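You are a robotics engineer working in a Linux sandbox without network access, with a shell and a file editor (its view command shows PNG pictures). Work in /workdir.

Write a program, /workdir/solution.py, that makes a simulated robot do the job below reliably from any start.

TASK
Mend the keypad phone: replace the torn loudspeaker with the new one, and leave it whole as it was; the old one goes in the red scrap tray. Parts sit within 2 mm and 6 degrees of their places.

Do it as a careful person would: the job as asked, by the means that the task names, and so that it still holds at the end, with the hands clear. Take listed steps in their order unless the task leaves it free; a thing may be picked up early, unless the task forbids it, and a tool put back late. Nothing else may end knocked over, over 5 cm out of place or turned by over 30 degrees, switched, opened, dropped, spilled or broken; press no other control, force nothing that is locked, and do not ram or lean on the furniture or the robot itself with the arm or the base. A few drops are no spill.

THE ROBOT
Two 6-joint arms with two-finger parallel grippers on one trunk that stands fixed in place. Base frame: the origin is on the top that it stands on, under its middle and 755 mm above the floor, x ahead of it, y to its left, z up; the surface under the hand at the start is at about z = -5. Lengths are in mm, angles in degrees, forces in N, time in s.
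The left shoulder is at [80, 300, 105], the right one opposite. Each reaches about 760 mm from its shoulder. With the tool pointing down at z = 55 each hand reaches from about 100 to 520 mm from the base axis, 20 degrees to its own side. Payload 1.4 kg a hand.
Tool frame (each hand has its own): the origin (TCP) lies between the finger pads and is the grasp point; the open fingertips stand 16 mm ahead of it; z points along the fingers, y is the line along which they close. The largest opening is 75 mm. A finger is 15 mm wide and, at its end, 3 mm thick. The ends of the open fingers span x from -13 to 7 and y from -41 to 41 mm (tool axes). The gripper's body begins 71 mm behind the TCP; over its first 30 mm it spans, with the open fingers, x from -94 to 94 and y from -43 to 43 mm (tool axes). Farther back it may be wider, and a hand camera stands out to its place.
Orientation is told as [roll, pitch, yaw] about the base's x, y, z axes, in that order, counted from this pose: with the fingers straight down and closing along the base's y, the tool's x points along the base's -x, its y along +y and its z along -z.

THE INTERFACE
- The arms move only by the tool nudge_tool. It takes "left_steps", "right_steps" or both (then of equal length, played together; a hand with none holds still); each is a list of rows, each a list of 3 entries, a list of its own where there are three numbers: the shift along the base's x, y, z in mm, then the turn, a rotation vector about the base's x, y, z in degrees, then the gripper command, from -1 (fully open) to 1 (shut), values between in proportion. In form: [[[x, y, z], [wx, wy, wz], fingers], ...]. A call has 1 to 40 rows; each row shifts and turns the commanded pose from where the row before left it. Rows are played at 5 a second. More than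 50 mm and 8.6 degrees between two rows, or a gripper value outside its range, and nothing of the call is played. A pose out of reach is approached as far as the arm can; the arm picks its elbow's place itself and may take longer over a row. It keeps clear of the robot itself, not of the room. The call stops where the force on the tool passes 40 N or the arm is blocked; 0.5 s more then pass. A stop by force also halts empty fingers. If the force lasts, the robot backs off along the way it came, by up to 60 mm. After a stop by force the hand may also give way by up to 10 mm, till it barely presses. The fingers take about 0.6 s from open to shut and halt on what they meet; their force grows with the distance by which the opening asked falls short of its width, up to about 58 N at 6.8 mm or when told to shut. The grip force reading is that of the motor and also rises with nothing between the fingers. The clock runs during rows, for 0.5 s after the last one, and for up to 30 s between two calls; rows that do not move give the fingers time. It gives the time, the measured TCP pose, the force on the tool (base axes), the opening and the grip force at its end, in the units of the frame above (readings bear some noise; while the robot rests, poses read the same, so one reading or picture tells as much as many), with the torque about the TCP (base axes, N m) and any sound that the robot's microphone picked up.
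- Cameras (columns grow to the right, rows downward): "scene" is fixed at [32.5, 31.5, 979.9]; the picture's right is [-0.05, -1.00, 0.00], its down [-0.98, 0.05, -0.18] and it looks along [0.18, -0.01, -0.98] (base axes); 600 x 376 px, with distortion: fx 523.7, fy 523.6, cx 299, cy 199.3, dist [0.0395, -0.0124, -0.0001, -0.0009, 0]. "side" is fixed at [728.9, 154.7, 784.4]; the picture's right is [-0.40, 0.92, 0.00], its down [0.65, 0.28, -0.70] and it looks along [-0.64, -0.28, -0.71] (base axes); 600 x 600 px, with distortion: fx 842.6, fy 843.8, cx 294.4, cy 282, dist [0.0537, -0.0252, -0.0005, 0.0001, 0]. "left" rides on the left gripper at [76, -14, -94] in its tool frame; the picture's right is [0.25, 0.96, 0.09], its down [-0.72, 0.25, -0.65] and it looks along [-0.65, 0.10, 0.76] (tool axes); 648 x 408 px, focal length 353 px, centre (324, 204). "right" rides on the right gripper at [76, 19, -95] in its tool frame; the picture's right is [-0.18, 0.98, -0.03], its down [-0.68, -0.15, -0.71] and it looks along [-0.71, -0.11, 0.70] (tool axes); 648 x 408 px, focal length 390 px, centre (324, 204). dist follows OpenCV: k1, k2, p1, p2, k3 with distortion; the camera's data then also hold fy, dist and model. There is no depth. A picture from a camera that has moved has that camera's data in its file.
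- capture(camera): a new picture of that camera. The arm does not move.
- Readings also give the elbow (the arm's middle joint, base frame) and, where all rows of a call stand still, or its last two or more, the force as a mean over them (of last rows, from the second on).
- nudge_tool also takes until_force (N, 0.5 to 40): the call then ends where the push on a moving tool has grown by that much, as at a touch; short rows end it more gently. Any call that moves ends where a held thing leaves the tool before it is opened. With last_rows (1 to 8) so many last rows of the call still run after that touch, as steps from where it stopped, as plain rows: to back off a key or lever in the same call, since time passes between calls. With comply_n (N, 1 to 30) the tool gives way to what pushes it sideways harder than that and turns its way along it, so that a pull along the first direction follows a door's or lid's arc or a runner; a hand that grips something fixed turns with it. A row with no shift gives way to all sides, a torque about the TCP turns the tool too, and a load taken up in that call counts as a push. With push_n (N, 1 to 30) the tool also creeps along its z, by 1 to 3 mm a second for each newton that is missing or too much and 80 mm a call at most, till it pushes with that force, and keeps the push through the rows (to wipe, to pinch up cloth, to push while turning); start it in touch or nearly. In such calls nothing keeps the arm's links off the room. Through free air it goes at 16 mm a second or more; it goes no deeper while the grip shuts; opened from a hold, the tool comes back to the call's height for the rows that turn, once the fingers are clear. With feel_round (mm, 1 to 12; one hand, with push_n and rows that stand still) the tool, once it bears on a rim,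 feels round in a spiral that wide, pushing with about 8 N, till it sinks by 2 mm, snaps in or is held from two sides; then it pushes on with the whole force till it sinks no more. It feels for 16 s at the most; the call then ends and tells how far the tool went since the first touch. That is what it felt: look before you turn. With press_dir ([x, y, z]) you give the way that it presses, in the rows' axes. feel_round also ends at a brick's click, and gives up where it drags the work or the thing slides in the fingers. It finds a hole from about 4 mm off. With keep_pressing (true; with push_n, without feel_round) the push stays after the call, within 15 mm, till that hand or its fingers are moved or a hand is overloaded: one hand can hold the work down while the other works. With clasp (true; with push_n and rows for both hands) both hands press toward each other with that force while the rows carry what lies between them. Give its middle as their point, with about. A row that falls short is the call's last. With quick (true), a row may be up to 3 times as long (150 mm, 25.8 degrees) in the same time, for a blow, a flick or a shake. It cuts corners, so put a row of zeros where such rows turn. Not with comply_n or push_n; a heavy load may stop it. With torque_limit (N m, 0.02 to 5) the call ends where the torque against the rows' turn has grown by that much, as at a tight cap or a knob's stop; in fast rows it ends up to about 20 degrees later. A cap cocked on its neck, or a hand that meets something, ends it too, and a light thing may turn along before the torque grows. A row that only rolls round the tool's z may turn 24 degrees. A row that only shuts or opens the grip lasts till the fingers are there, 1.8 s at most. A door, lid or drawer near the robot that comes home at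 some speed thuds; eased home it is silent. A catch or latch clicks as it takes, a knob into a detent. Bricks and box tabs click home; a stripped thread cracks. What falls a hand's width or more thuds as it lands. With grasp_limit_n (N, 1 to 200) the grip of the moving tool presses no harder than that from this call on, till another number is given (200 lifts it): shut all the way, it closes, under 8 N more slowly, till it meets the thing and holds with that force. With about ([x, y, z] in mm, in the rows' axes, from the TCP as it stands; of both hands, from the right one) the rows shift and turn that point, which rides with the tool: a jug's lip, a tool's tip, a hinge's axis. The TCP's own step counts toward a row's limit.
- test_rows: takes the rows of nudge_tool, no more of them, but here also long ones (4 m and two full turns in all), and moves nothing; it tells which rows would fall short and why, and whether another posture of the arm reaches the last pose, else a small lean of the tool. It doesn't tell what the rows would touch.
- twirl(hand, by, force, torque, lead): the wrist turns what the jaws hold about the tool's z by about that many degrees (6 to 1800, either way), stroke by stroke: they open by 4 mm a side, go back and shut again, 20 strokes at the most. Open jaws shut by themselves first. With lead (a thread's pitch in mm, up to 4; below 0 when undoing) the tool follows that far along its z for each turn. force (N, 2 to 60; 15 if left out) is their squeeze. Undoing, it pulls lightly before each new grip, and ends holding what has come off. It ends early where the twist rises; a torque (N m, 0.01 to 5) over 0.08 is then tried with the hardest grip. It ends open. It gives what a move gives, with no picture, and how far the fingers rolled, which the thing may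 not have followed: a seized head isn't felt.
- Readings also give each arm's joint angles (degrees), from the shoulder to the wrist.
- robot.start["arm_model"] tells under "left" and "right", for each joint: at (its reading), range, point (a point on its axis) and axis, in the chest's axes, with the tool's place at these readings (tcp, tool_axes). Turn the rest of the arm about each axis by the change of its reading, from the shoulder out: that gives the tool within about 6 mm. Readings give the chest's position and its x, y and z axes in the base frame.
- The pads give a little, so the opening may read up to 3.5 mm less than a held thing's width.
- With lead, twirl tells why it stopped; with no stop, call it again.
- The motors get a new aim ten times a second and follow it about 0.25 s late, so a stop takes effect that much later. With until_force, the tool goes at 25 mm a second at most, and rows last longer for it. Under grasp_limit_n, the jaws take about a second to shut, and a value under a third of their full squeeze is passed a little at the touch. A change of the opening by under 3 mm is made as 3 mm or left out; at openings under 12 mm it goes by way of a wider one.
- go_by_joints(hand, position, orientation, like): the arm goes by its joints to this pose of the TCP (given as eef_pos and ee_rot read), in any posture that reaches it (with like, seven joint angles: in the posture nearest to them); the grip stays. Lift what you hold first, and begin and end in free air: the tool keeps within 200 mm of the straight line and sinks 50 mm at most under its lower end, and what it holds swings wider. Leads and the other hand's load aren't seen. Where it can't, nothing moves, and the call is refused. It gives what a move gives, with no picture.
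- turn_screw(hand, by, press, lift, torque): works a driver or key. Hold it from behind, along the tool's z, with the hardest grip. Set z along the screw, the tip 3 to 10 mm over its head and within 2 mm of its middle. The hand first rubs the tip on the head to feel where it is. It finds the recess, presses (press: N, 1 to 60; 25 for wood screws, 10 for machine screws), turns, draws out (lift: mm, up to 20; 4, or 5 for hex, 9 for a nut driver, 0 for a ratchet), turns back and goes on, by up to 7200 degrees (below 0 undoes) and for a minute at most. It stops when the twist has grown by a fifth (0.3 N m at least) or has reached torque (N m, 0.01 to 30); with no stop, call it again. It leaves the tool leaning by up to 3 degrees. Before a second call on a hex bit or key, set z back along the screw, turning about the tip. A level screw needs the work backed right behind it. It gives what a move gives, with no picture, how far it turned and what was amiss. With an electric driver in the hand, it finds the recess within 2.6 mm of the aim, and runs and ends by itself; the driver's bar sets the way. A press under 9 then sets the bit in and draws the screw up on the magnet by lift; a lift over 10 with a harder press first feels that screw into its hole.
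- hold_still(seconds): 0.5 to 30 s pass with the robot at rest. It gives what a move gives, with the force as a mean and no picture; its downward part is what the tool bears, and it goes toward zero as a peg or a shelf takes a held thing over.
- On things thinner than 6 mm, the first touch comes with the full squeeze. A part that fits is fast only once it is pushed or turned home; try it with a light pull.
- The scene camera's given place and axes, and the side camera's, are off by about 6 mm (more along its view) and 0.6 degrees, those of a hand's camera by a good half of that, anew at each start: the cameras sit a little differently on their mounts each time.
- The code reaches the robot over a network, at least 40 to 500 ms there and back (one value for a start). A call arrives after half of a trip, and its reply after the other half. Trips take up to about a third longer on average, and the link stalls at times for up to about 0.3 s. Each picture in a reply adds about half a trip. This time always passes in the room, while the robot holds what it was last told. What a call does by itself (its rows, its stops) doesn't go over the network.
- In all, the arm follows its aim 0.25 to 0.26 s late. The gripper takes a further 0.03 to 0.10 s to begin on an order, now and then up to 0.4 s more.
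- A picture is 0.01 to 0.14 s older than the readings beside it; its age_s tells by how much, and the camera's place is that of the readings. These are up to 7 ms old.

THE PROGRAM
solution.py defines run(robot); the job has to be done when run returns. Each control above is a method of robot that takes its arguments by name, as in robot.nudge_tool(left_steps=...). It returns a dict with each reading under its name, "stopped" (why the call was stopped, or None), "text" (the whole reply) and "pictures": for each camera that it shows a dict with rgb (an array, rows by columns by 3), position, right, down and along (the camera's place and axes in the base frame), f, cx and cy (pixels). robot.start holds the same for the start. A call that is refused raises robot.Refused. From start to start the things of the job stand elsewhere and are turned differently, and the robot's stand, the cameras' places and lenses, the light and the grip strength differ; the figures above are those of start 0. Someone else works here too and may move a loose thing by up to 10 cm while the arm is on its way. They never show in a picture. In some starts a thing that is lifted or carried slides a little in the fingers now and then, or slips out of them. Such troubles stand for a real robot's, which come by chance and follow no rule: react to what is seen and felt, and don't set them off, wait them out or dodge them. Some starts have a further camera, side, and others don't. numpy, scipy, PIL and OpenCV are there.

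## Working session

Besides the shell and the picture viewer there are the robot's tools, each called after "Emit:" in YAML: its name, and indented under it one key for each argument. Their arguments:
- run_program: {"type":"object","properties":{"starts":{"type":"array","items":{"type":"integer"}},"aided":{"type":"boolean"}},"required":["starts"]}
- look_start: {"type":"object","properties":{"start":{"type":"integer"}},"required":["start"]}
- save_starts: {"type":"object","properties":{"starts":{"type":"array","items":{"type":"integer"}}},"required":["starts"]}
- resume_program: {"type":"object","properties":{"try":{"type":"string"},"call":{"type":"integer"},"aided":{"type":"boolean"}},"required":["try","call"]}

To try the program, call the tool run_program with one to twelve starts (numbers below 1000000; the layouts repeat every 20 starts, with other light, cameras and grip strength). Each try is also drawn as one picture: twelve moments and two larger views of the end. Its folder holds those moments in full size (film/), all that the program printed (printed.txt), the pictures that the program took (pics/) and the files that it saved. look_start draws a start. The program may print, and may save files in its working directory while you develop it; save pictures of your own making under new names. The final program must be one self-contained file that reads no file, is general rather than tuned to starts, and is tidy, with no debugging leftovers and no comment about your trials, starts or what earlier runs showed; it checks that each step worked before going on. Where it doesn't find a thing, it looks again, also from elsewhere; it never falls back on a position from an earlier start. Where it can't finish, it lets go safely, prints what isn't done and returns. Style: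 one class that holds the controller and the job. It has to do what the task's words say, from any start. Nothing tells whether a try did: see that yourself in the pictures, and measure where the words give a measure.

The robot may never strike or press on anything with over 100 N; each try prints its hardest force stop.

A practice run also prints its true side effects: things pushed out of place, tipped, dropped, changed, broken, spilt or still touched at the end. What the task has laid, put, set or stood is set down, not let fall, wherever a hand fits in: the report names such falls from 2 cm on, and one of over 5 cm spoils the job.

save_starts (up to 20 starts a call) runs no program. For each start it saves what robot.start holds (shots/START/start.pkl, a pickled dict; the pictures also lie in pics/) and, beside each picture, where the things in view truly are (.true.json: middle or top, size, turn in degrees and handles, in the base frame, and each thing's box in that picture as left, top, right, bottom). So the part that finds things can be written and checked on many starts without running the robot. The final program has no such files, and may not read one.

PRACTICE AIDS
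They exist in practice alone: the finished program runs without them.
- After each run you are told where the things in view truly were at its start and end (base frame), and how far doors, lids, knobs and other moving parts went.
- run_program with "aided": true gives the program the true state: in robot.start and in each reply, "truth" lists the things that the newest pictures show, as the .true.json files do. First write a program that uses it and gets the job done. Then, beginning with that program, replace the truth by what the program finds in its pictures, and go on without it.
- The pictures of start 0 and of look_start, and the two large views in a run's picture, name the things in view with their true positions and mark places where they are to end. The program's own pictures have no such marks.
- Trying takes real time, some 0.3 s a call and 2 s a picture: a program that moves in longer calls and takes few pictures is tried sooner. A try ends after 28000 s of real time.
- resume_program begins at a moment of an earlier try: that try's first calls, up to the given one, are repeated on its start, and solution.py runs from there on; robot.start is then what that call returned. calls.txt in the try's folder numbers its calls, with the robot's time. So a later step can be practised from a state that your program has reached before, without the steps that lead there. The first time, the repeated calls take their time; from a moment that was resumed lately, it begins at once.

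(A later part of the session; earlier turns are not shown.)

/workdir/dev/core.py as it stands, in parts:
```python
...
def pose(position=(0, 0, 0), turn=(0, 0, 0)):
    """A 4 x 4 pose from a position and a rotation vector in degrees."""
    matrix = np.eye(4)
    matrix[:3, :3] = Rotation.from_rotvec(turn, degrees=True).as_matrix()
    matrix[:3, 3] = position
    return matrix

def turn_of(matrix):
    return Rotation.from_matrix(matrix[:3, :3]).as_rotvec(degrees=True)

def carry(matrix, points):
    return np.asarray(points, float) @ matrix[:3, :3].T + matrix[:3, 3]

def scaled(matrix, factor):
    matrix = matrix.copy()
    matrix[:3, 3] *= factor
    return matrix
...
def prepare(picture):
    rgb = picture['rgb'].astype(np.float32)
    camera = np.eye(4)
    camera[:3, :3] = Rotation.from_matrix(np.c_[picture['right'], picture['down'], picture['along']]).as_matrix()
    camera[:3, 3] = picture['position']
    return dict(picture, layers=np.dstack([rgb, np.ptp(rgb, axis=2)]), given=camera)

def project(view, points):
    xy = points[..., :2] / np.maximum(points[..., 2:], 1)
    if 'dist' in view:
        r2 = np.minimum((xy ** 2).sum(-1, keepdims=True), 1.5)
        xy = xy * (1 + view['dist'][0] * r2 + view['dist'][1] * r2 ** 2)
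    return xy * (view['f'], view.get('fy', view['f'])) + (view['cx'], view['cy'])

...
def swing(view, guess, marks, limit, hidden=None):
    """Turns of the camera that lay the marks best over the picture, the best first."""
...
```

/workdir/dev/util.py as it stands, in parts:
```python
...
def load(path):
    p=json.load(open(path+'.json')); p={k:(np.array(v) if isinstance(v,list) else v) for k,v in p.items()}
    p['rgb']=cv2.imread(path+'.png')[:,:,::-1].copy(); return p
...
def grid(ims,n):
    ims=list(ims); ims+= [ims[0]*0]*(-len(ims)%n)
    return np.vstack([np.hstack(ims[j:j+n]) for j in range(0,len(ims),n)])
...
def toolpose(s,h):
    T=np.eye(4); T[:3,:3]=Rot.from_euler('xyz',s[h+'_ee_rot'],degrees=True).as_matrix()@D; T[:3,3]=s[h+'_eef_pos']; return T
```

View /workdir/view/a.png

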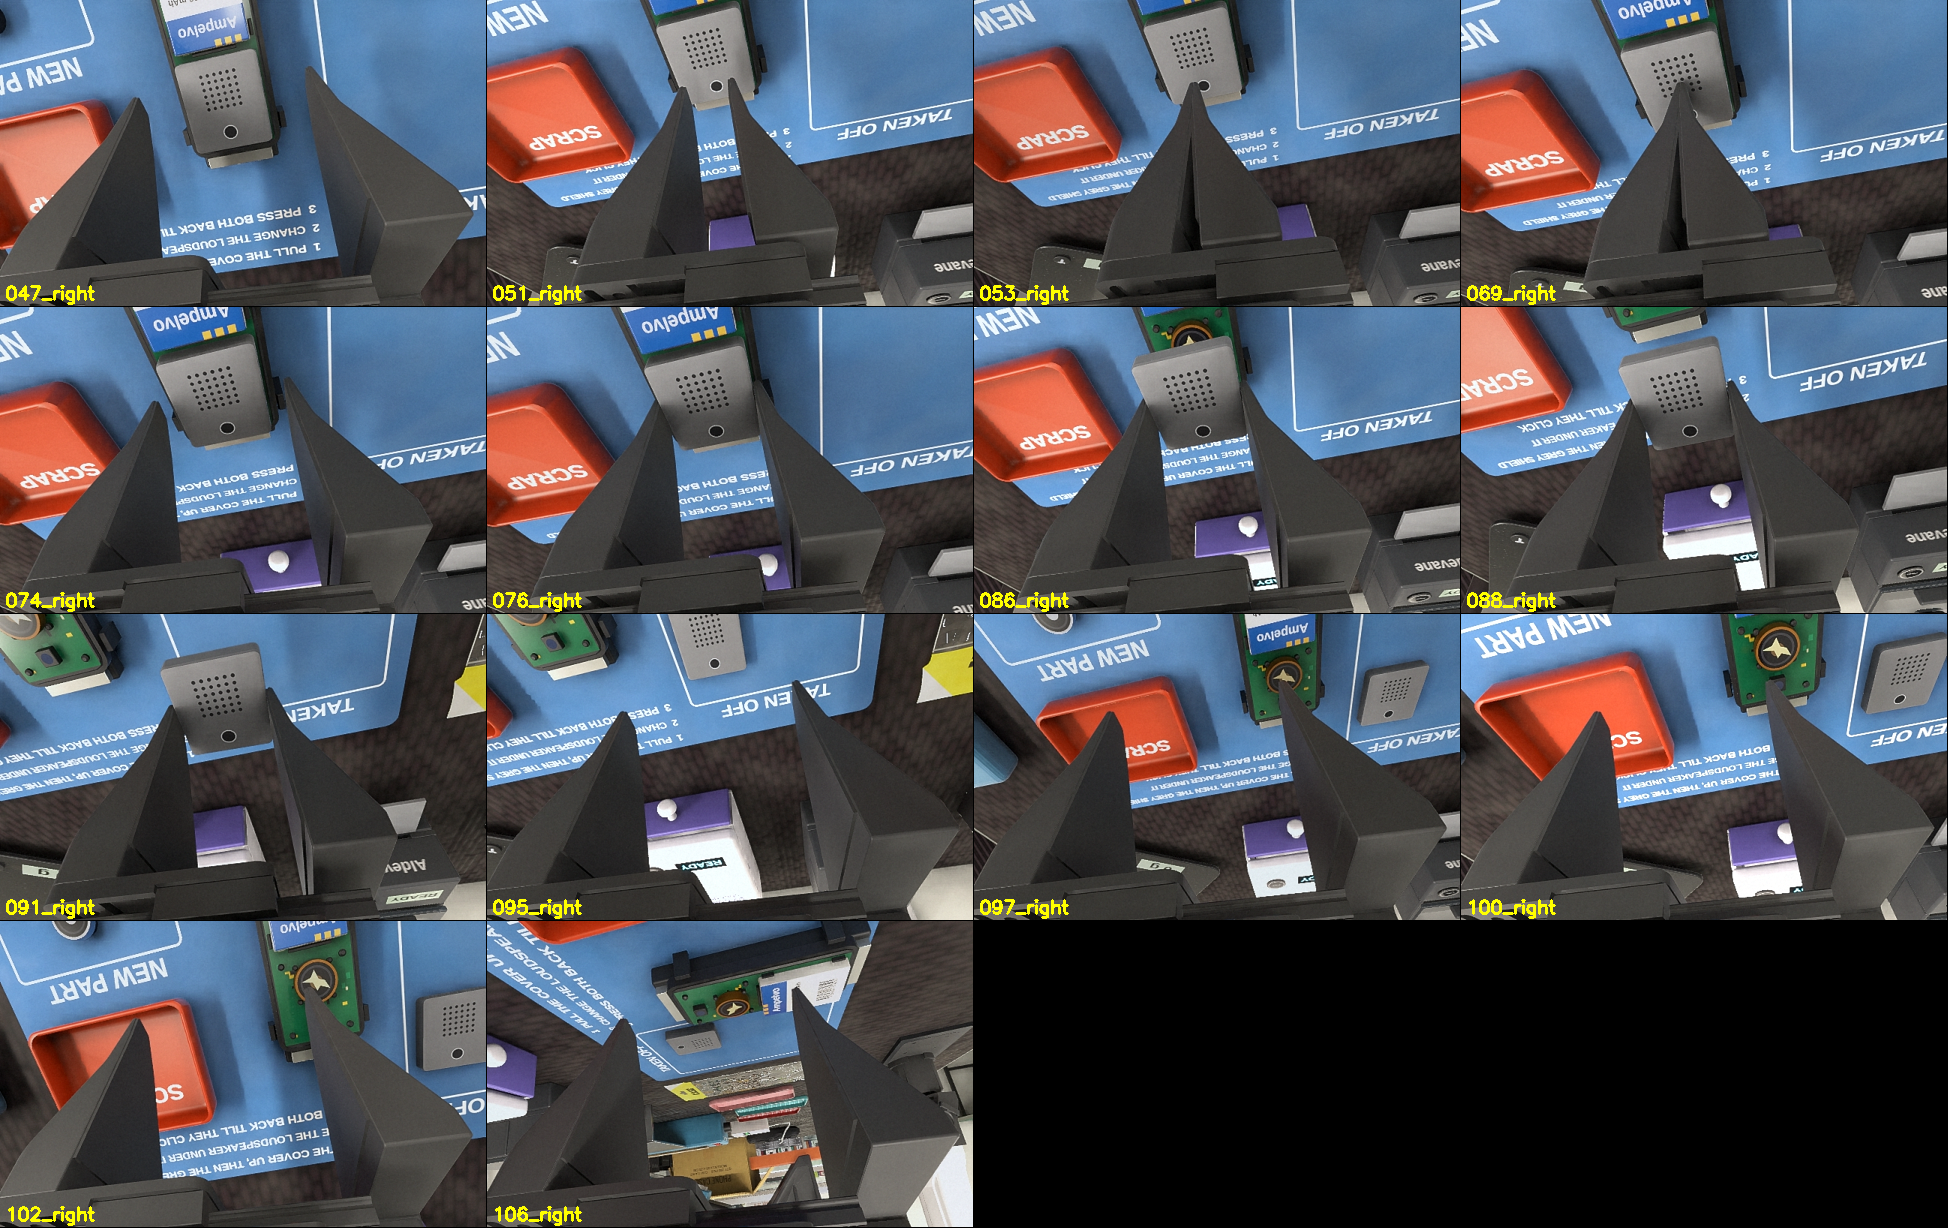

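View /workdir/view/b.png

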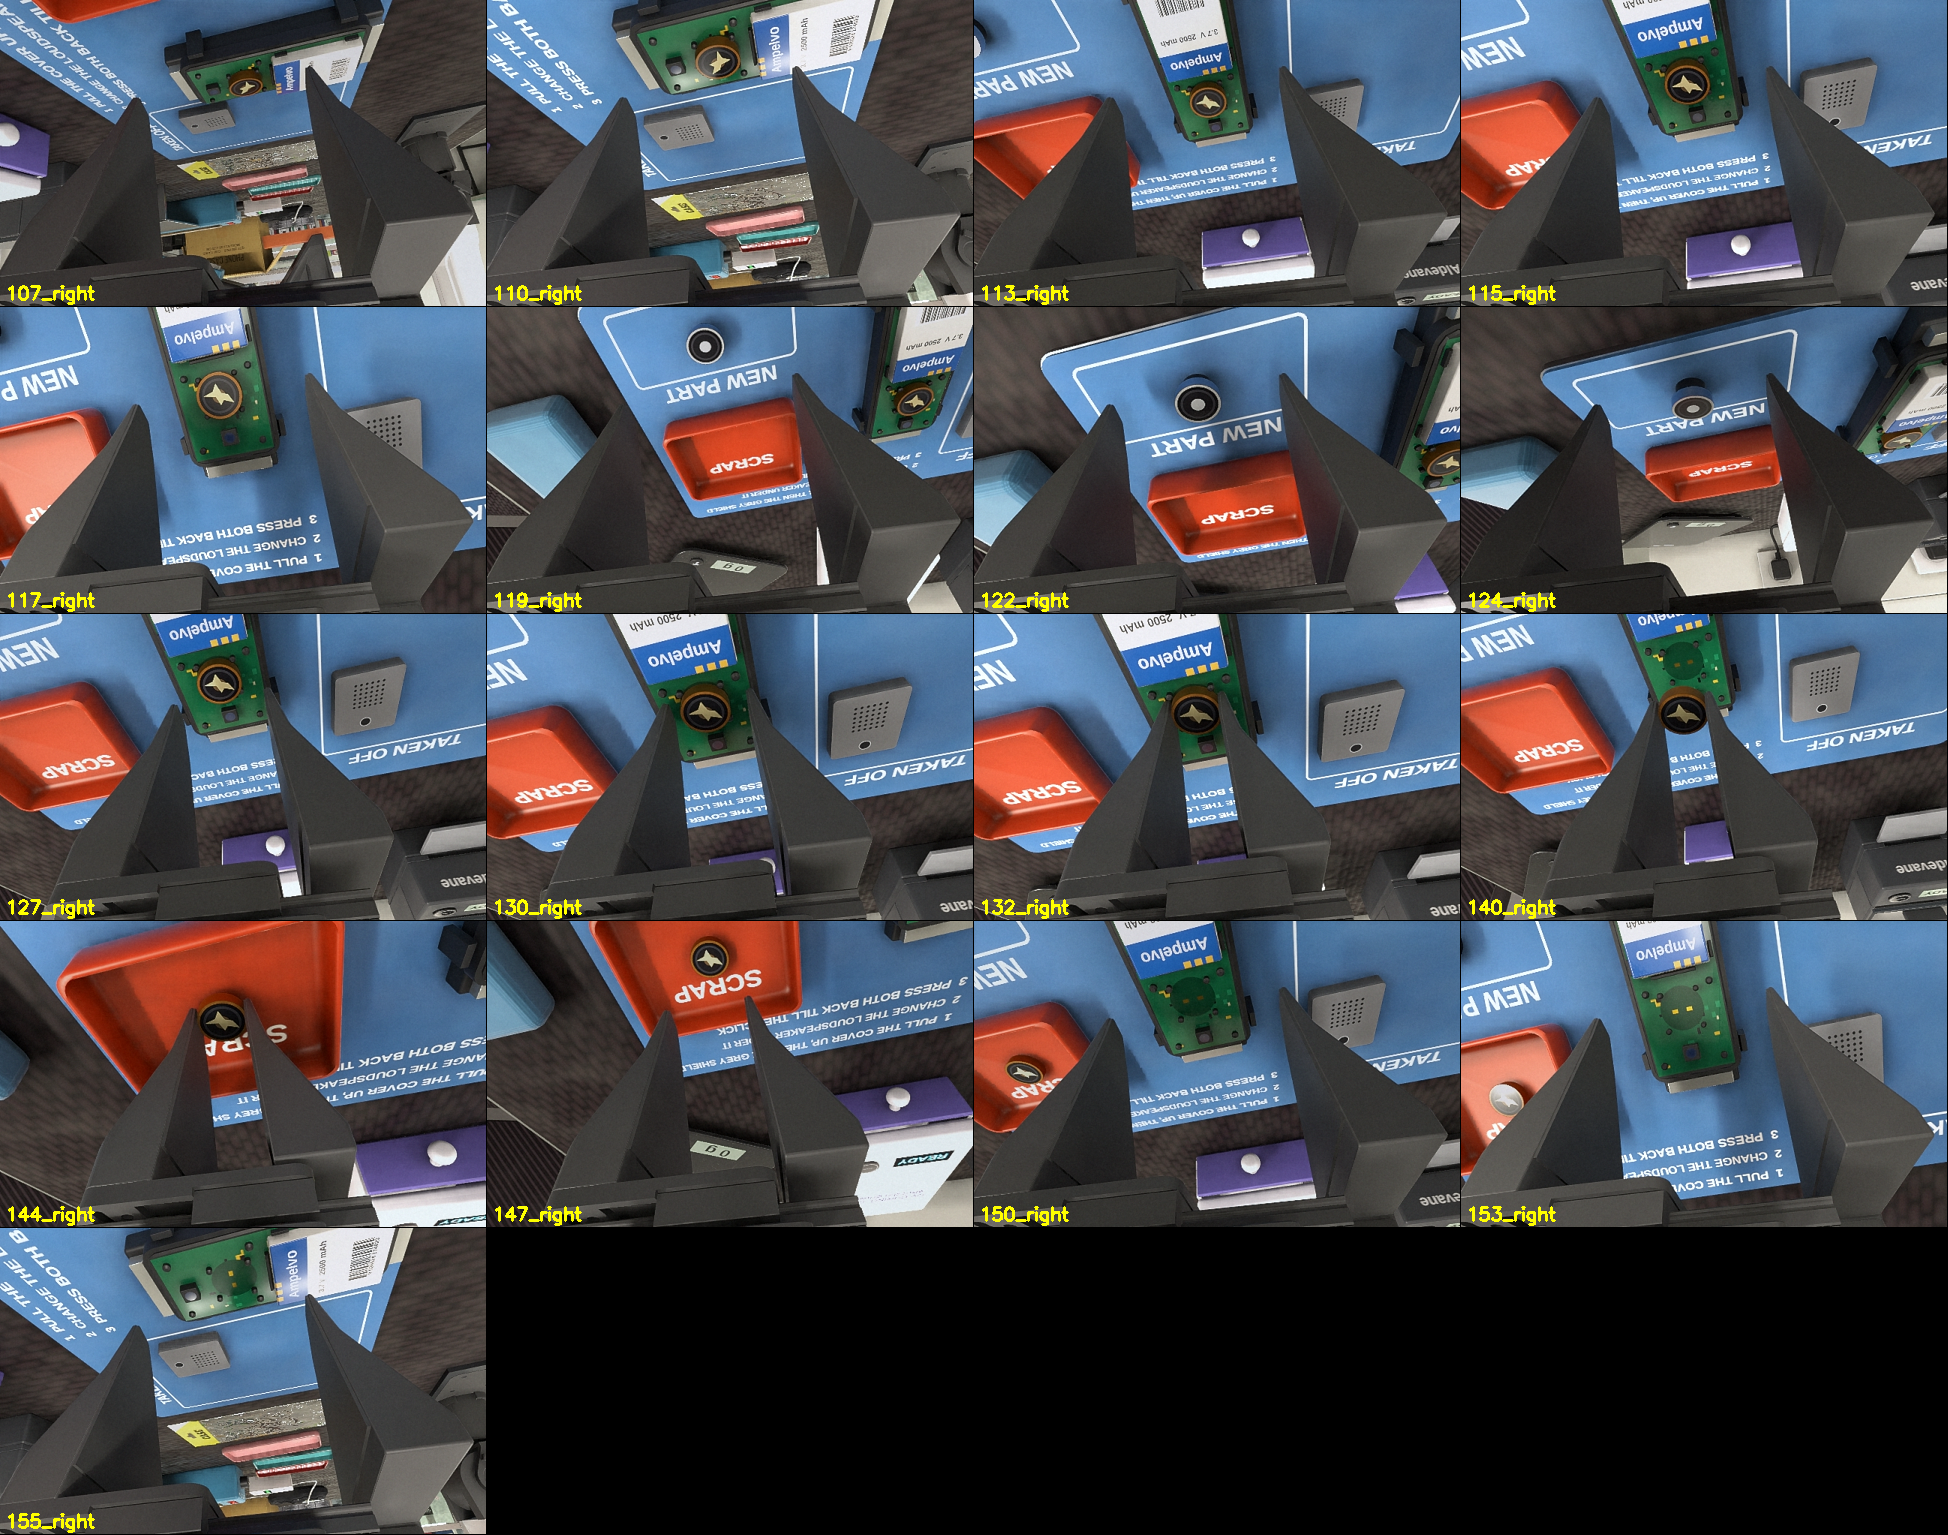

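View /workdir/view/c.png

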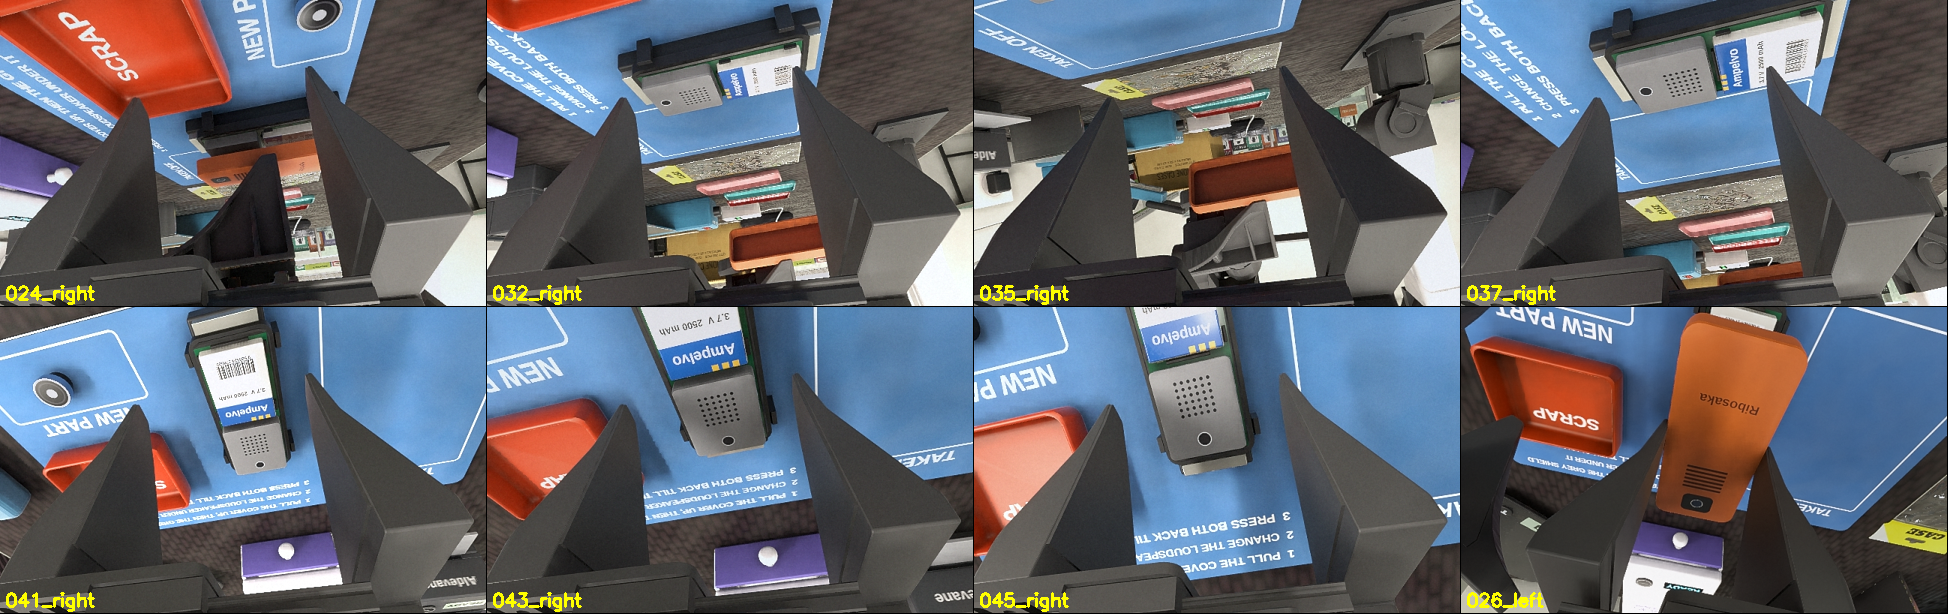

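```bash
cd /workdir/dev && cat > data.py <<'EOF'
from util import *; from core import *
import glob,os
def truth_board(start):
    T={t['name']:t for t in json.load(open(f'/workdir/shots/{start%20}/pics/000_scene.true.json'))} if 0 else None
EOF
python3 - <<'EOF'
import json
d=json.load(open('/workdir/shots/2/pics/000_scene.true.json'))
print(type(d), d.keys() if isinstance(d,dict) else len(d))
L=d if isinstance(d,list) else [v for v in d.values() if isinstance(v,list)][0]
for t in L:
    if any(k in t['name'] for k in ('cover','board','speaker','tray','phone body')): print(t)
import pickle
l=pickle.load(open('/workdir/runs/010_start2/log.pkl','rb'))
print(l[0][1].keys(), l[0][1]['pictures']['right'].keys()); print(l[0][1]['text']); print(l[0][2]['text'])
EOF
cat ../runs/003_start0/printed.txt | cut -c1-220 | head -60
```

```text
<class 'dict'> dict_keys(['time_s', 'things'])
{'name': 'new loudspeaker', 'centre': [211.0, -200.0, 11.0], 'size': [26.0, 26.0, 8.0], 'yaw': -86.0, 'tilt': 0, 'foot_top_z': [7.0, 15.0], 'box': [370, 237, 382, 248]}
{'name': 'phone body', 'centre': [250.0, -50.0, 22.0], 'size': [58.0, 134.0, 16.0], 'yaw': -86.0, 'tilt': 0, 'foot_top_z': [14.0, 30.0]}
{'name': 'back cover', 'centre': [250.0, -50.0, 31.0], 'size': [58.0, 134.0, 16.0], 'yaw': -86.0, 'tilt': 0, 'foot_top_z': [23.0, 38.0], 'box': [307, 173, 345, 232]}
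{'name': 'red scrap tray', 'top': [322.0, -191.0, 3.0], 'size': [89.0, 75.0], 'yaw': -86.0}
{'name': 'scrap tray', 'centre': [322.0, -191.0, 10.0], 'size': [94.0, 81.0, 22.0], 'yaw': -86.0, 'tilt': 0, 'foot_top_z': [-1.0, 21.0], 'box': [366, 178, 414, 220]}
dict_keys(['stopped', 'text', 'taken', 'truth', 'pictures']) dict_keys(['position', 'right', 'down', 'along', 'f', 'cx', 'cy', 'age_s', 'rgb'])
taken
clock: 2.5
left_eef_pos: [396.5, 296.7, 109.9]
left_ee_rot: [-0.2, 1.7, 0.0]
left_ft_force: [0.8, -0.3, 0.4]
left_moment: [0.02, -0.02, -0.02]
left_finger_gap: 74.9
left_grasp_force: 0.0
left_joint angles: [0.4, 25.9, 0.0, 76.5, 79.3, 89.8, 0.4]
left_elbow: [195.0, 299.2, 342.9]
right_eef_pos: [279.0, -145.1, 141.1]
right_ee_rot: [0.2, 9.7, 2.5]
right_ft_force: [0.2, -0.5, 0.5]
right_moment: [0.0, -0.07, 0.07]
right_finger_gap: 74.9
right_grasp_force: 0.1
right_joint angles: [28.5, 15.3, 0.0, 86.0, 87.4, 85.6, 25.6]
right_elbow: [138.8, -256.9, 360.0]
right hand out of reach, approached as far as the arm can: row 9 (row 9: joint 4 at its end (1 is at the shoulder); short by 24.0 mm and 1.0 degrees)
right joints allow a turn about the tool's z of: [90.0, -150.0]
chest position: [-0.0, -0.1, 105.0]
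chest axes: [[1.0, 0.0, 0.0], [0.0, 1.0, 0.0], [0.0, 0.0, 1.0]]
 t 3.8 cmd [207. -40. 118.] at [206.0, -40.4, 116.7] [-0.3, 0.1, -4.0] F [-3.0, 5.8, -2.4] gap 74.9 0.0 None []
 t 5.0 cmd [257. -40.  78.] at [255.9, -38.7, 79.8] [0.1, 0.3, -3.7] F [-2.5, 3.0, -0.3] gap 74.9 0.1 None []
 t 6.7 cmd [257. -40.  44.] at [256.9, -41.7, 46.0] [-0.3, 0.0, -3.8] F [0.2, -0.7, 1.6] gap 74.9 0.1 None []
 t 9.9 cmd [257. -40.  44.] at [257.1, -39.7, 44.0] [0.2, 0.0, -4.2] F [0.7, -2.0, 0.1] gap 50.3 25.7 None []
 t 11.3 cmd [257. -40.  47.] at [257.2, -39.5, 44.1] [0.2, 0.0, -4.2] F [0.3, 0.7, -1.3] gap 50.3 25.5 None []
    {'name': 'back cover', 'centre': [257.0, -40.0, 28.0], 'size': [50.0, 116.0, 14.0], 'yaw': -94.0, 'tilt': 0, 'foot_top_z': [21.0, 35.0]}
 t 12.5 cmd [257. -40.  50.] at [256.3, -39.6, 44.3] [0.3, 0.0, -4.2] F [-1.6, 2.2, -3.6] gap 50.3 25.8 None []
    {'name': 'back cover', 'centre': [257.0, -40.0, 28.0], 'size': [50.0, 116.0, 14.0], 'yaw': -94.0, 'tilt': 0, 'foot_top_z': [21.0, 35.0]}
 t 13.6 cmd [257. -40.  53.] at [256.1, -39.1, 44.5] [0.4, 0.1, -4.2] F [-2.4, 3.4, -4.6] gap 50.3 25.8 None []
    {'name': 'back cover', 'centre': [257.0, -40.0, 28.0], 'size': [50.0, 116.0, 14.0], 'yaw': -94.0, 'tilt': 0, 'foot_top_z': [21.0, 35.0]}
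 t 15.0 cmd [257. -40.  56.] at [256.0, -39.8, 50.3] [0.6, 0.3, -4.2] F [-5.3, 8.7, -3.8] gap 49.9 28.1 None ['heard: pop']
    {'name': 'back cover', 'centre': [257.0, -40.0, 31.0], 'size': [50.0, 116.0, 14.0], 'yaw': -95.0, 'tilt': 0, 'foot_top_z': [24.0, 38.0]}
 t 16.2 cmd [257. -40.  59.] at [256.7, -39.5, 52.1] [0.6, 0.2, -4.2] F [-0.3, 1.4, -1.8] gap 49.9 28.1 None []
    {'name': 'back cover', 'centre': [257.0, -40.0, 32.0], 'size': [50.0, 116.0, 14.0], 'yaw': -95.0, 'tilt': 0, 'foot_top_z': [26.0, 39.0]}
 t 17.4 cmd [257. -40.  62.] at [256.7, -40.2, 55.8] [0.5, 0.2, -4.2] F [0.1, 0.6, -1.9] gap 49.9 28.3 None []
    {'name': 'back cover', 'centre': [257.0, -41.0, 36.0], 'size': [50.0, 116.0, 14.0], 'yaw': -95.0, 'tilt': 0, 'foot_top_z': [29.0, 43.0]}
 t 18.5 cmd [257. -40.  65.] at [257.0, -39.7, 58.1] [0.6, 0.3, -4.2] F [0.1, 1.6, -2.1] gap 49.9 28.0 None []
    {'name': 'back cover', 'centre': [257.0, -41.0, 38.0], 'size': [50.0, 116.0, 14.0], 'yaw': -95.0, 'tilt': 0, 'foot_top_z': [32.0, 45.0]}
 t 19.7 cmd [257. -40.  68.] at [257.9, -40.9, 63.1] [0.5, 0.2, -4.2] F [-0.6, 1.3, -2.1] gap 49.9 27.7 None []
    {'name': 'back cover', 'centre': [258.0, -42.0, 43.0], 'size': [50.0, 116.0, 14.0], 'yaw': -95.0, 'tilt': 0, 'foot_top_z': [37.0, 50.0]}
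 t 21.3 cmd [257. -40. 108.] at [258.2, -38.8, 99.7] [0.7, 0.3, -4.1] F [-2.7, 3.9, -3.9] gap 49.9 28.1 None []
 t 24.8 cmd [257. 160. 138.] at [258.6, 159.7, 135.3] [0.5, -0.1, -4.1] F [2.6, -1.6, 1.2] gap 49.9 28.6 None []
    {'name': 'new loudspeaker', 'centre': [205.0, -163.0, 11.0], 'size': [22.0, 22.0, 7.0], 'yaw': -94.0, 'tilt': 0, 'foot_top_z': [8.0, 15.0]}
    {'name': 'phone body', 'centre': [259.0, 158.0, 110.0], 'size': [50.0, 116.0, 14.0], 'yaw': -95.0, 'tilt': 1, 'foot_top_z': [103.0, 118.0]}
    {'name': 'back cover', 'centre': [259.0, 158.0, 118.0], 'size': [50.0, 116.0, 14.0], 'yaw': -95.0, 'tilt': 1, 'foot_top_z': [110.0, 125.0]}
 t 28.2 cmd [207. -40.  98.] at [206.1, -41.2, 96.7] [0.1, 0.4, -3.8] F [-2.6, -3.4, -1.5] gap 74.9 0.1 None []
 t 29.3 cmd [237. -40.  68.] at [234.2, -37.9, 71.6] [0.6, 0.1, -4.0] F [-0.1, 1.3, 2.2] gap 74.9 0.1 None []
 t 31.4 cmd [267. -40.  68.] at [265.4, -41.8, 67.0] [0.2, 28.7, -3.8] F [-2.8, -1.0, -0.8] gap 74.9 0.0 None []
['new loudspeaker', 'phone body', 'back cover', 'red scrap tray', 'parcel scale tare button', 'bare phone case', 'empty yellow-topped sleeve', 'sponge', 'scrap tray', 'sealer time dial', 'parcel scale', 'curing lamp star
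dict_keys(['stopped', 'text', 'taken', 'truth', 'pictures'])
```

```bash
cd /workdir/dev && cat > data.py <<'EOF'
from util import *; from core import *
import glob,os
def things(start):
    T={}
    for f in glob.glob(f'/workdir/shots/{start}/pics/*.true.json'):
        for t in json.load(open(f))['things']: T[t['name']]=t
    return T
def board(start):
    T=things(start); c=T['back cover']; n=T['new loudspeaker']
    d=np.array(n['centre'][:2])-c['centre'][:2]
    s=(c['size'][1]+np.hypot(*d))/(124+np.hypot(46,135))
    return pose((*c['centre'][:2],c['centre'][2]-29.25*s),(0,0,c['yaw']+90)),s
def views(pat='../runs/0*'):
    for d in sorted(glob.glob(pat)):
        if not os.path.exists(d+'/log.pkl'): continue
        W,s=board(int(d.split('start')[1]))
        fs=[os.path.basename(f)[:-4] for f in sorted(glob.glob(d+'/pics/*.png'))]
        L=pickle.load(open(d+'/log.pkl','rb'))
        for (c,r,st),f in zip(L,fs[-len(L):]):
            if c in('left','right'):
                v=prepare(r['pictures'][c]); v.update(name=os.path.basename(d).replace('_start','s')+':'+f,guess=scaled(inv(v['given'])@W,1/s),state=st,hand=c,s=s,W=W)
                yield v
EOF
cat > t1.py <<'EOF'
from data import *; from model import *
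import time
M=mat(P0); out={}; ims=[]
for v in views():
    t=time.time(); g=swing(v,v['guess'],M,7.5); r=fit(v,g,M,(0,0,0),(15,5),(10,5,3,2))
    E=inv(r['seen'])@inv(inv(v['guess']))
    tip=scaled(inv(v['given'])@toolpose(v['state'],v['hand']),1/v['s'])[:3,3]
    print(v['name'],r['hits'],round(r['share'],2),'dp',carry(inv(r['seen']),tip)-carry(inv(v['guess']),tip),'dR',turn_of(E),'sd',r['doubt'][[0,1,2]].max().round(1),round(time.time()-t,1))
    out[v['name']]=r['seen']
pickle.dump(out,open('seen.pkl','wb'))
EOF
python3 t1.py
```

```text
003s0:002_left 292 0.67 dp [-7.15 -4.67 -1.14] dR [-0.14 -1.23 -2.14] sd 0.1 0.3
003s0:005_left 219 0.69 dp [-7.66 -4.24 -0.9 ] dR [-0.04 -1.21 -2.22] sd 0.2 0.3
003s0:007_left 158 0.57 dp [-6.93 -3.53 -0.66] dR [-0.12 -1.11 -2.22] sd 0.2 0.2
003s0:010_left 165 0.6 dp [-6.45 -2.62 -2.69] dR [ 0.13 -1.57 -2.03] sd 0.1 0.2
003s0:022_left 187 0.63 dp [-5.98 -3.38 -1.86] dR [-0.02 -1.38 -2.07] sd 0.2 0.3
003s0:026_left 174 0.55 dp [-6.99 -4.84 -1.68] dR [-0.04 -1.35 -2.18] sd 0.2 0.2
003s0:028_left 120 0.49 dp [-12.01  -8.45  -1.7 ] dR [ 0.73 -2.67 -1.47] sd 1.0 0.2
003s0:032_right 160 0.47 dp [ 0.53  2.11 -0.53] dR [ 0.03 -0.49 -2.16] sd 0.1 0.2
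003s0:034_right 127 0.5 dp [ 1.49  2.28 -0.35] dR [ 0.13 -0.34 -1.86] sd 0.1 0.2
003s0:037_right 90 0.42 dp [ 3.24  3.75 -2.19] dR [-0.59 -1.24 -1.86] sd 0.2 0.2
004s0:002_right 200 0.66 dp [-9.57 -6.82  7.84] dR [-0.52  0.49 -2.21] sd 1.4 0.2
004s0:005_right 150 0.53 dp [-8.6  -5.86  5.2 ] dR [-0.62  0.55 -2.1 ] sd 1.1 0.2
004s0:007_right 164 0.54 dp [-10.69  -2.65   5.86] dR [-0.67  0.52 -2.22] sd 1.9 0.3
004s0:011_right 194 0.61 dp [-4.52 -0.77  3.5 ] dR [-0.39  0.76 -1.54] sd 0.4 0.3
004s0:013_right 194 0.61 dp [-4.52 -0.76  3.49] dR [-0.38  0.75 -1.54] sd 0.4 0.2
004s0:016_left 219 0.74 dp [-7.08 -3.92 -0.43] dR [-0.09 -1.34 -2.2 ] sd 0.2 0.2
004s0:017_right 173 0.56 dp [-4.64 -1.    3.38] dR [-0.35  0.77 -1.48] sd 0.4 0.3
004s0:027_right 174 0.56 dp [-4.64 -1.02  3.4 ] dR [-0.35  0.77 -1.48] sd 0.4 0.3
005s0:006_right 214 0.59 dp [-3.44 -2.52  4.92] dR [-0.11  0.96 -1.64] sd 0.3 0.3
005s0:009_right 191 0.53 dp [-3.44 -2.56  4.97] dR [-0.14  0.98 -1.65] sd 0.3 0.2
005s0:011_left 170 0.6 dp [-6.13 -2.44 -2.52] dR [ 0.11 -1.58 -1.96] sd 0.1 0.2
005s0:012_right 198 0.55 dp [-3.43 -2.55  4.95] dR [-0.13  0.98 -1.64] sd 0.3 0.3
005s0:023_right 165 0.46 dp [-3.1  -3.23  5.08] dR [-0.    1.12 -1.55] sd 0.3 0.3
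006s0:026_left 161 0.5 dp [-6.34 -4.26 -1.25] dR [-0.06 -1.25 -2.1 ] sd 0.1 0.3
006s0:032_right 177 0.6 dp [-2.04 -3.35  2.48] dR [-0.06  0.95 -1.2 ] sd 0.8 0.3
006s0:035_right 180 1.0 dp [-5.06 -4.31  1.89] dR [-0.25  0.99 -1.46] sd 0.6 0.2
006s0:037_right 179 0.62 dp [-3.88 -1.44  2.51] dR [-0.25  0.81 -1.34] sd 0.3 0.2
006s0:041_right 155 0.46 dp [ 1.18  1.87 -0.8 ] dR [-0.02 -0.55 -2.19] sd 0.1 0.3
006s0:043_right 105 0.52 dp [1.26 1.91 0.08] dR [ 0.23 -0.55 -1.73] sd 0.2 0.2
006s0:045_right 80 0.42 dp [ 3.1   3.48 -1.33] dR [-0.43 -1.38 -1.79] sd 0.2 0.2
007s0:051_right 132 0.76 dp [ 1.09  2.51 -2.39] dR [-0.05 -1.65 -2.44] sd 1.1 0.2
007s0:053_right 137 0.79 dp [ 1.27  2.47 -2.07] dR [-0.02 -1.59 -2.41] sd 1.1 0.2
007s0:069_right 128 0.77 dp [ 3.45  2.12 -3.29] dR [-0.16 -1.7  -2.6 ] sd 0.9 0.2
007s0:074_right 100 0.61 dp [ 3.14  2.58 -2.97] dR [-0.17 -1.6  -2.55] sd 1.1 0.2
007s0:076_right 112 0.69 dp [ 3.3   2.64 -2.93] dR [-0.16 -1.55 -2.5 ] sd 0.8 0.2
007s0:086_right 132 0.76 dp [-0.02  3.16 -2.52] dR [-0.03 -1.75 -2.18] sd 1.2 0.2
007s0:088_right 114 0.79 dp [-1.24  2.75  0.1 ] dR [ 0.25 -1.93 -1.92] sd 2.8 0.2
007s0:091_right 109 0.64 dp [ 1.32 -0.05 -0.28] dR [ 0.51 -1.32 -1.67] sd 1.0 0.2
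007s0:095_right 142 0.85 dp [-0.18  0.4  -0.17] dR [ 0.7  -1.63 -1.64] sd 0.9 0.2
007s0:097_right 175 0.76 dp [1.11 3.19 0.74] dR [-0.04 -0.31 -1.99] sd 0.2 0.2
007s0:100_right 123 0.73 dp [0.91 1.76 2.03] dR [ 0.33 -0.23 -1.7 ] sd 0.4 0.2
007s0:102_right 114 0.56 dp [ 3.48  4.85 -0.92] dR [-0.96 -1.09 -2.05] sd 0.2 0.2
007s0:106_right 202 0.68 dp [-2.94 -3.68  2.64] dR [-0.03  0.76 -1.25] sd 0.3 0.2
008s0:110_right 202 0.71 dp [-2.66 -2.6   2.58] dR [-0.28  0.89 -1.47] sd 0.3 0.2
008s0:113_right 127 0.53 dp [ 1.53  2.16 -0.73] dR [ 0.08 -0.51 -1.66] sd 0.2 0.2
008s0:115_right 100 0.52 dp [0.56 2.02 0.26] dR [ 0.36 -0.64 -1.57] sd 0.3 0.2
008s0:117_right 72 0.39 dp [ 2.83  3.52 -1.81] dR [-0.53 -1.28 -1.81] sd 0.2 0.2
008s0:119_right 159 0.76 dp [1.02 4.19 1.9 ] dR [ 0.13 -0.06 -2.29] sd 0.1 0.2
008s0:122_right 147 0.71 dp [-0.5   2.27  4.39] dR [ 0.58  0.35 -1.84] sd 0.4 0.2
008s0:124_right 140 0.57 dp [-0.69  2.93  1.21] dR [ 0.47 -0.17 -2.16] sd 0.2 0.2
008s0:127_right 136 0.73 dp [ 2.25  2.94 -4.09] dR [-0.17 -1.61 -2.34] sd 1.0 0.2
008s0:130_right 126 0.71 dp [2.39 1.25 0.32] dR [ 0.16 -0.4  -2.  ] sd 0.2 0.2
008s0:132_right 130 0.73 dp [2.91 1.17 0.21] dR [ 0.12 -0.37 -2.08] sd 0.2 0.2
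008s0:140_right 146 0.77 dp [ 1.46  3.54 -4.17] dR [-0.15 -1.59 -2.28] sd 1.2 0.2
008s0:144_right 56 0.68 dp [-4.5   0.6   3.57] dR [ 1.53 -1.75 -0.4 ] sd 14.3 0.1
008s0:147_right 71 0.85 dp [-0.75 -0.39  0.7 ] dR [ 1.38 -1.4  -1.01] sd 14.7 0.1
008s0:150_right 95 0.52 dp [ 3.54  2.77 -4.94] dR [ 0.01 -1.77 -2.52] sd 2.0 0.2
008s0:153_right 75 0.4 dp [ 3.21  3.1  -1.44] dR [-0.42 -1.34 -1.82] sd 0.2 0.2
008s0:155_right 206 0.72 dp [-2.52 -2.41  2.27] dR [-0.44  0.85 -1.51] sd 0.3 0.2
010s12:002_right 101 0.86 dp [ 5.91 -5.43 13.24] dR [-0.5   5.87  6.19] sd 2.6 0.1
010s12:004_right 89 0.84 dp [-3.03 -7.88  8.82] dR [-1.94  5.82  6.49] sd 3.2 0.1
010s12:006_right 62 0.78 dp [ 9.54 -7.57  3.22] dR [-2.21  7.39  6.21] sd 14.9 0.2
010s12:009_right 39 0.47 dp [ 2.47 25.19  3.72] dR [-0.46  6.31  8.68] sd 14.8 0.1
010s12:011_right 72 0.39 dp [-10.28  21.3   12.93] dR [-1.52  4.95  6.86] sd 12.5 0.2
010s12:015_left 186 0.75 dp [4.78 8.44 0.61] dR [2.55 1.07 4.11] sd 0.4 0.2
010s12:017_left 132 0.78 dp [ 1.14  6.44 -1.06] dR [1.1  2.02 4.46] sd 0.3 0.2
010s12:020_left 156 0.73 dp [ 4.95 11.35 -1.27] dR [1.94 1.55 4.12] sd 0.3 0.2
010s12:022_left 136 0.73 dp [ 3.94  9.22 -0.99] dR [1.84 1.46 3.88] sd 0.3 0.2
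010s12:024_left 155 0.74 dp [ 4.69 10.47 -1.44] dR [2.24 1.39 4.44] sd 0.3 0.2
010s15:002_right 77 0.89 dp [-5.65  0.77  6.63] dR [-1.19 -1.83 -1.65] sd 14.8 0.2
010s15:004_right 71 0.89 dp [-5.48 -0.47  3.23] dR [-0.76 -1.29 -1.62] sd 14.7 0.2
010s15:007_right 62 0.83 dp [-4.72 -0.21  2.69] dR [-0.71 -1.28 -1.4 ] sd 14.6 0.2
010s15:009_right 59 0.88 dp [ 1.18 -1.61 -0.15] dR [-0.84 -0.81 -1.63] sd 14.6 0.2
010s15:011_right 74 0.55 dp [16.57 17.74 -2.37] dR [5.   4.12 5.49] sd 14.1 0.2
010s15:015_left 195 0.78 dp [-0.17 -6.46  1.03] dR [ 0.65 -4.25  2.56] sd 0.4 0.2
010s15:017_left 162 0.83 dp [-1.58 -5.33  4.89] dR [ 0.58 -3.55  2.86] sd 0.3 0.2
010s15:020_left 177 0.79 dp [-0.64 -5.55  3.9 ] dR [ 0.02 -3.57  2.79] sd 0.3 0.2
010s15:022_left 157 0.77 dp [-0.98 -6.46  3.95] dR [ 0.06 -3.61  2.57] sd 0.4 0.2
010s15:024_left 173 0.79 dp [-1.83 -6.43  3.21] dR [ 0.12 -3.65  3.07] sd 0.3 0.2
010s17:002_right 63 0.82 dp [-0.3  -0.96  1.4 ] dR [-3.33  0.62 -0.38] sd 14.8 0.2
010s17:004_right 58 0.81 dp [-3.56 -0.41  3.77] dR [-3.37  1.79 -1.15] sd 14.8 0.2
010s17:006_right 56 0.81 dp [-3.08  0.1   3.01] dR [-3.28  1.81 -1.06] sd 14.7 0.2
010s17:009_right 49 0.8 dp [-2.87  0.65  2.56] dR [-3.19  1.86 -0.99] sd 14.7 0.1
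010s17:011_right 57 0.76 dp [-0.8  -4.42  0.19] dR [-3.32  1.86 -1.15] sd 14.3 0.2
010s17:015_left 191 0.78 dp [ -9.19 -10.03  -2.9 ] dR [-2.72 -4.66  5.4 ] sd 0.4 0.2
010s17:017_left 158 0.87 dp [-7.09 -8.04  0.77] dR [-2.96 -4.96  5.56] sd 0.3 0.2
010s17:020_left 169 0.76 dp [ -8.55 -10.62   0.52] dR [-3.9  -3.94  5.42] sd 0.4 0.2
010s17:022_left 168 0.85 dp [ -8.92 -10.71   0.73] dR [-3.77 -4.27  5.15] sd 0.4 0.2
010s17:024_left 178 0.87 dp [ -8.46 -10.19  -0.84] dR [-3.66 -4.08  5.65] sd 0.4 0.2
010s2:002_right 102 0.77 dp [ 1.57  1.28 -2.24] dR [-1.93 -2.25  0.71] sd 0.5 0.2
010s2:004_right 70 0.74 dp [-1.67  4.24  2.57] dR [-2.07 -1.41  0.22] sd 14.3 0.2
010s2:007_right 64 0.75 dp [-1.18  4.61  1.71] dR [-2.08 -1.4   0.44] sd 14.1 0.2
010s2:009_right 55 0.72 dp [ 2.97  3.07 -0.29] dR [-2.38 -1.    0.14] sd 14.1 0.2
010s2:012_right 94 0.82 dp [ 0.32 -1.39 -1.95] dR [-1.5  -2.32  0.86] sd 0.4 0.2
010s2:016_left 194 0.8 dp [-4.2   0.14  2.71] dR [-0.85 -2.9  -4.64] sd 0.3 0.3
010s2:018_left 148 0.82 dp [-5.36  0.89  4.4 ] dR [ 0.4  -2.38 -4.81] sd 0.3 0.2
010s2:020_left 150 0.7 dp [-4.41  1.76  3.62] dR [ 0.01 -2.16 -4.96] sd 0.3 0.2
010s2:023_left 145 0.75 dp [-5.13  0.75  3.61] dR [ 0.41 -2.31 -4.73] sd 0.3 0.3
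010s2:025_left 170 0.77 dp [-1.07  1.39  3.43] dR [ 0.56 -2.46 -4.26] sd 0.3 0.3
010s3:002_right 120 0.81 dp [ 5.3  -3.35  1.97] dR [-0.19  1.59 -1.76] sd 0.4 0.2
010s3:004_right 99 0.84 dp [ 2.38 -6.28  0.14] dR [ 0.02  1.82 -1.4 ] sd 1.0 0.2
010s3:007_right 74 0.78 dp [ 1.81 -4.73  0.56] dR [ 0.06  1.79 -1.13] sd 2.0 0.2
010s3:009_right 62 0.81 dp [-1.23 -6.13 -0.3 ] dR [ 0.67  0.56 -0.56] sd 14.4 0.2
010s3:011_right 81 0.79 dp [ 1.66 -5.75 -2.82] dR [ 0.33  0.68 -1.13] sd 0.7 0.2
010s3:015_left 197 0.69 dp [3.32 3.9  1.28] dR [0.45 1.42 1.84] sd 0.3 0.3
010s3:017_left 156 0.75 dp [-1.27  2.5   0.96] dR [-0.06  1.64  1.61] sd 0.3 0.2
010s3:020_left 152 0.69 dp [ 1.45  6.72 -0.46] dR [0.59 1.54 1.5 ] sd 0.4 0.2
010s3:022_left 133 0.7 dp [ 0.44  5.76 -0.33] dR [0.44 1.32 1.25] sd 0.4 0.2
010s3:025_left 126 0.72 dp [ 1.72  6.   -2.67] dR [0.87 1.14 1.59] sd 1.5 0.2
010s6:002_right 76 0.81 dp [-10.08   1.76   4.35] dR [ 1.6   0.16 -0.95] sd 14.7 0.2
010s6:004_right 61 0.74 dp [-4.96 -0.85 -1.39] dR [ 1.16  1.45 -0.65] sd 14.6 0.2
010s6:006_right 59 0.76 dp [-4.41 -0.21 -1.42] dR [ 1.13  1.5  -0.48] sd 14.5 0.2
010s6:009_right 58 0.81 dp [-4.03 -0.11 -1.38] dR [ 1.24  1.47 -0.46] sd 14.5 0.2
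010s6:011_right 72 0.82 dp [-4.56 -2.42 -2.14] dR [ 0.94  1.35 -0.77] sd 13.7 0.2
010s6:015_left 222 0.78 dp [ 1.93  6.43 -5.7 ] dR [ 4.76 -1.11  3.43] sd 0.3 0.3
010s6:017_left 162 0.76 dp [-2.6   5.51 -4.95] dR [ 3.79 -0.14  4.12] sd 0.2 0.2
010s6:020_left 170 0.75 dp [ 1.68  8.42 -6.35] dR [ 3.9  -1.1   3.96] sd 0.3 0.3
010s6:022_left 149 0.72 dp [-0.08  7.22 -5.72] dR [ 3.89 -1.09  3.75] sd 0.4 0.2
010s6:024_left 176 0.77 dp [ 1.1   9.17 -5.96] dR [ 4.25 -1.44  4.2 ] sd 0.3 0.2
```

```bash
cd /workdir/dev && cat > ortho.py <<'EOF'
from data import *
def ortho(v,seen,x0,x1,y0,y1,z,k):
    xs=np.arange(x1,x0,-1/k); ys=np.arange(y1,y0,-1/k); X,Y=np.meshgrid(xs,ys,indexing='ij')
    px=project(v,carry(seen,np.dstack([X,Y,0*X+z])))
    return cv2.remap(v['rgb'],px.astype(np.float32),None,cv2.INTER_CUBIC)[:,:,::-1].copy()
def ticks(im,x0,x1,y0,y1,k,st):
    for x in range(int(np.ceil(x0/st))*st,int(x1)+1,st):
        r=int(round((x1-x)*k)); cv2.putText(im,str(x),(2,r-2),0,.4,(0,255,255),1)
        for y in range(int(np.ceil(y0/st))*st,int(y1)+1,st):
            c=int(round((y1-y)*k)); cv2.circle(im,(c,r),1,(0,255,255) if x*y else (255,0,255),-1)
    for y in range(int(np.ceil(y0/st))*st,int(y1)+1,st): cv2.putText(im,str(y),(int((y1-y)*k)-8,12),0,.4,(0,255,255),1)
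    return im
EOF
cat > t2.py <<'EOF'
from ortho import *
S=pickle.load(open('seen.pkl','rb')); V={v['name']:v for v in views()}
b=(-95,180,-220,220)
ims=[ticks(ortho(V[n],S[n],*b,0,2),*b,2,20) for n in ('003s0:002_left','006s0:041_right','007s0:097_right','010s15:017_left')]
cv2.imwrite('../view/a.png',grid(ims,2))
EOF
python3 t2.py
```

```text
(no output)
```

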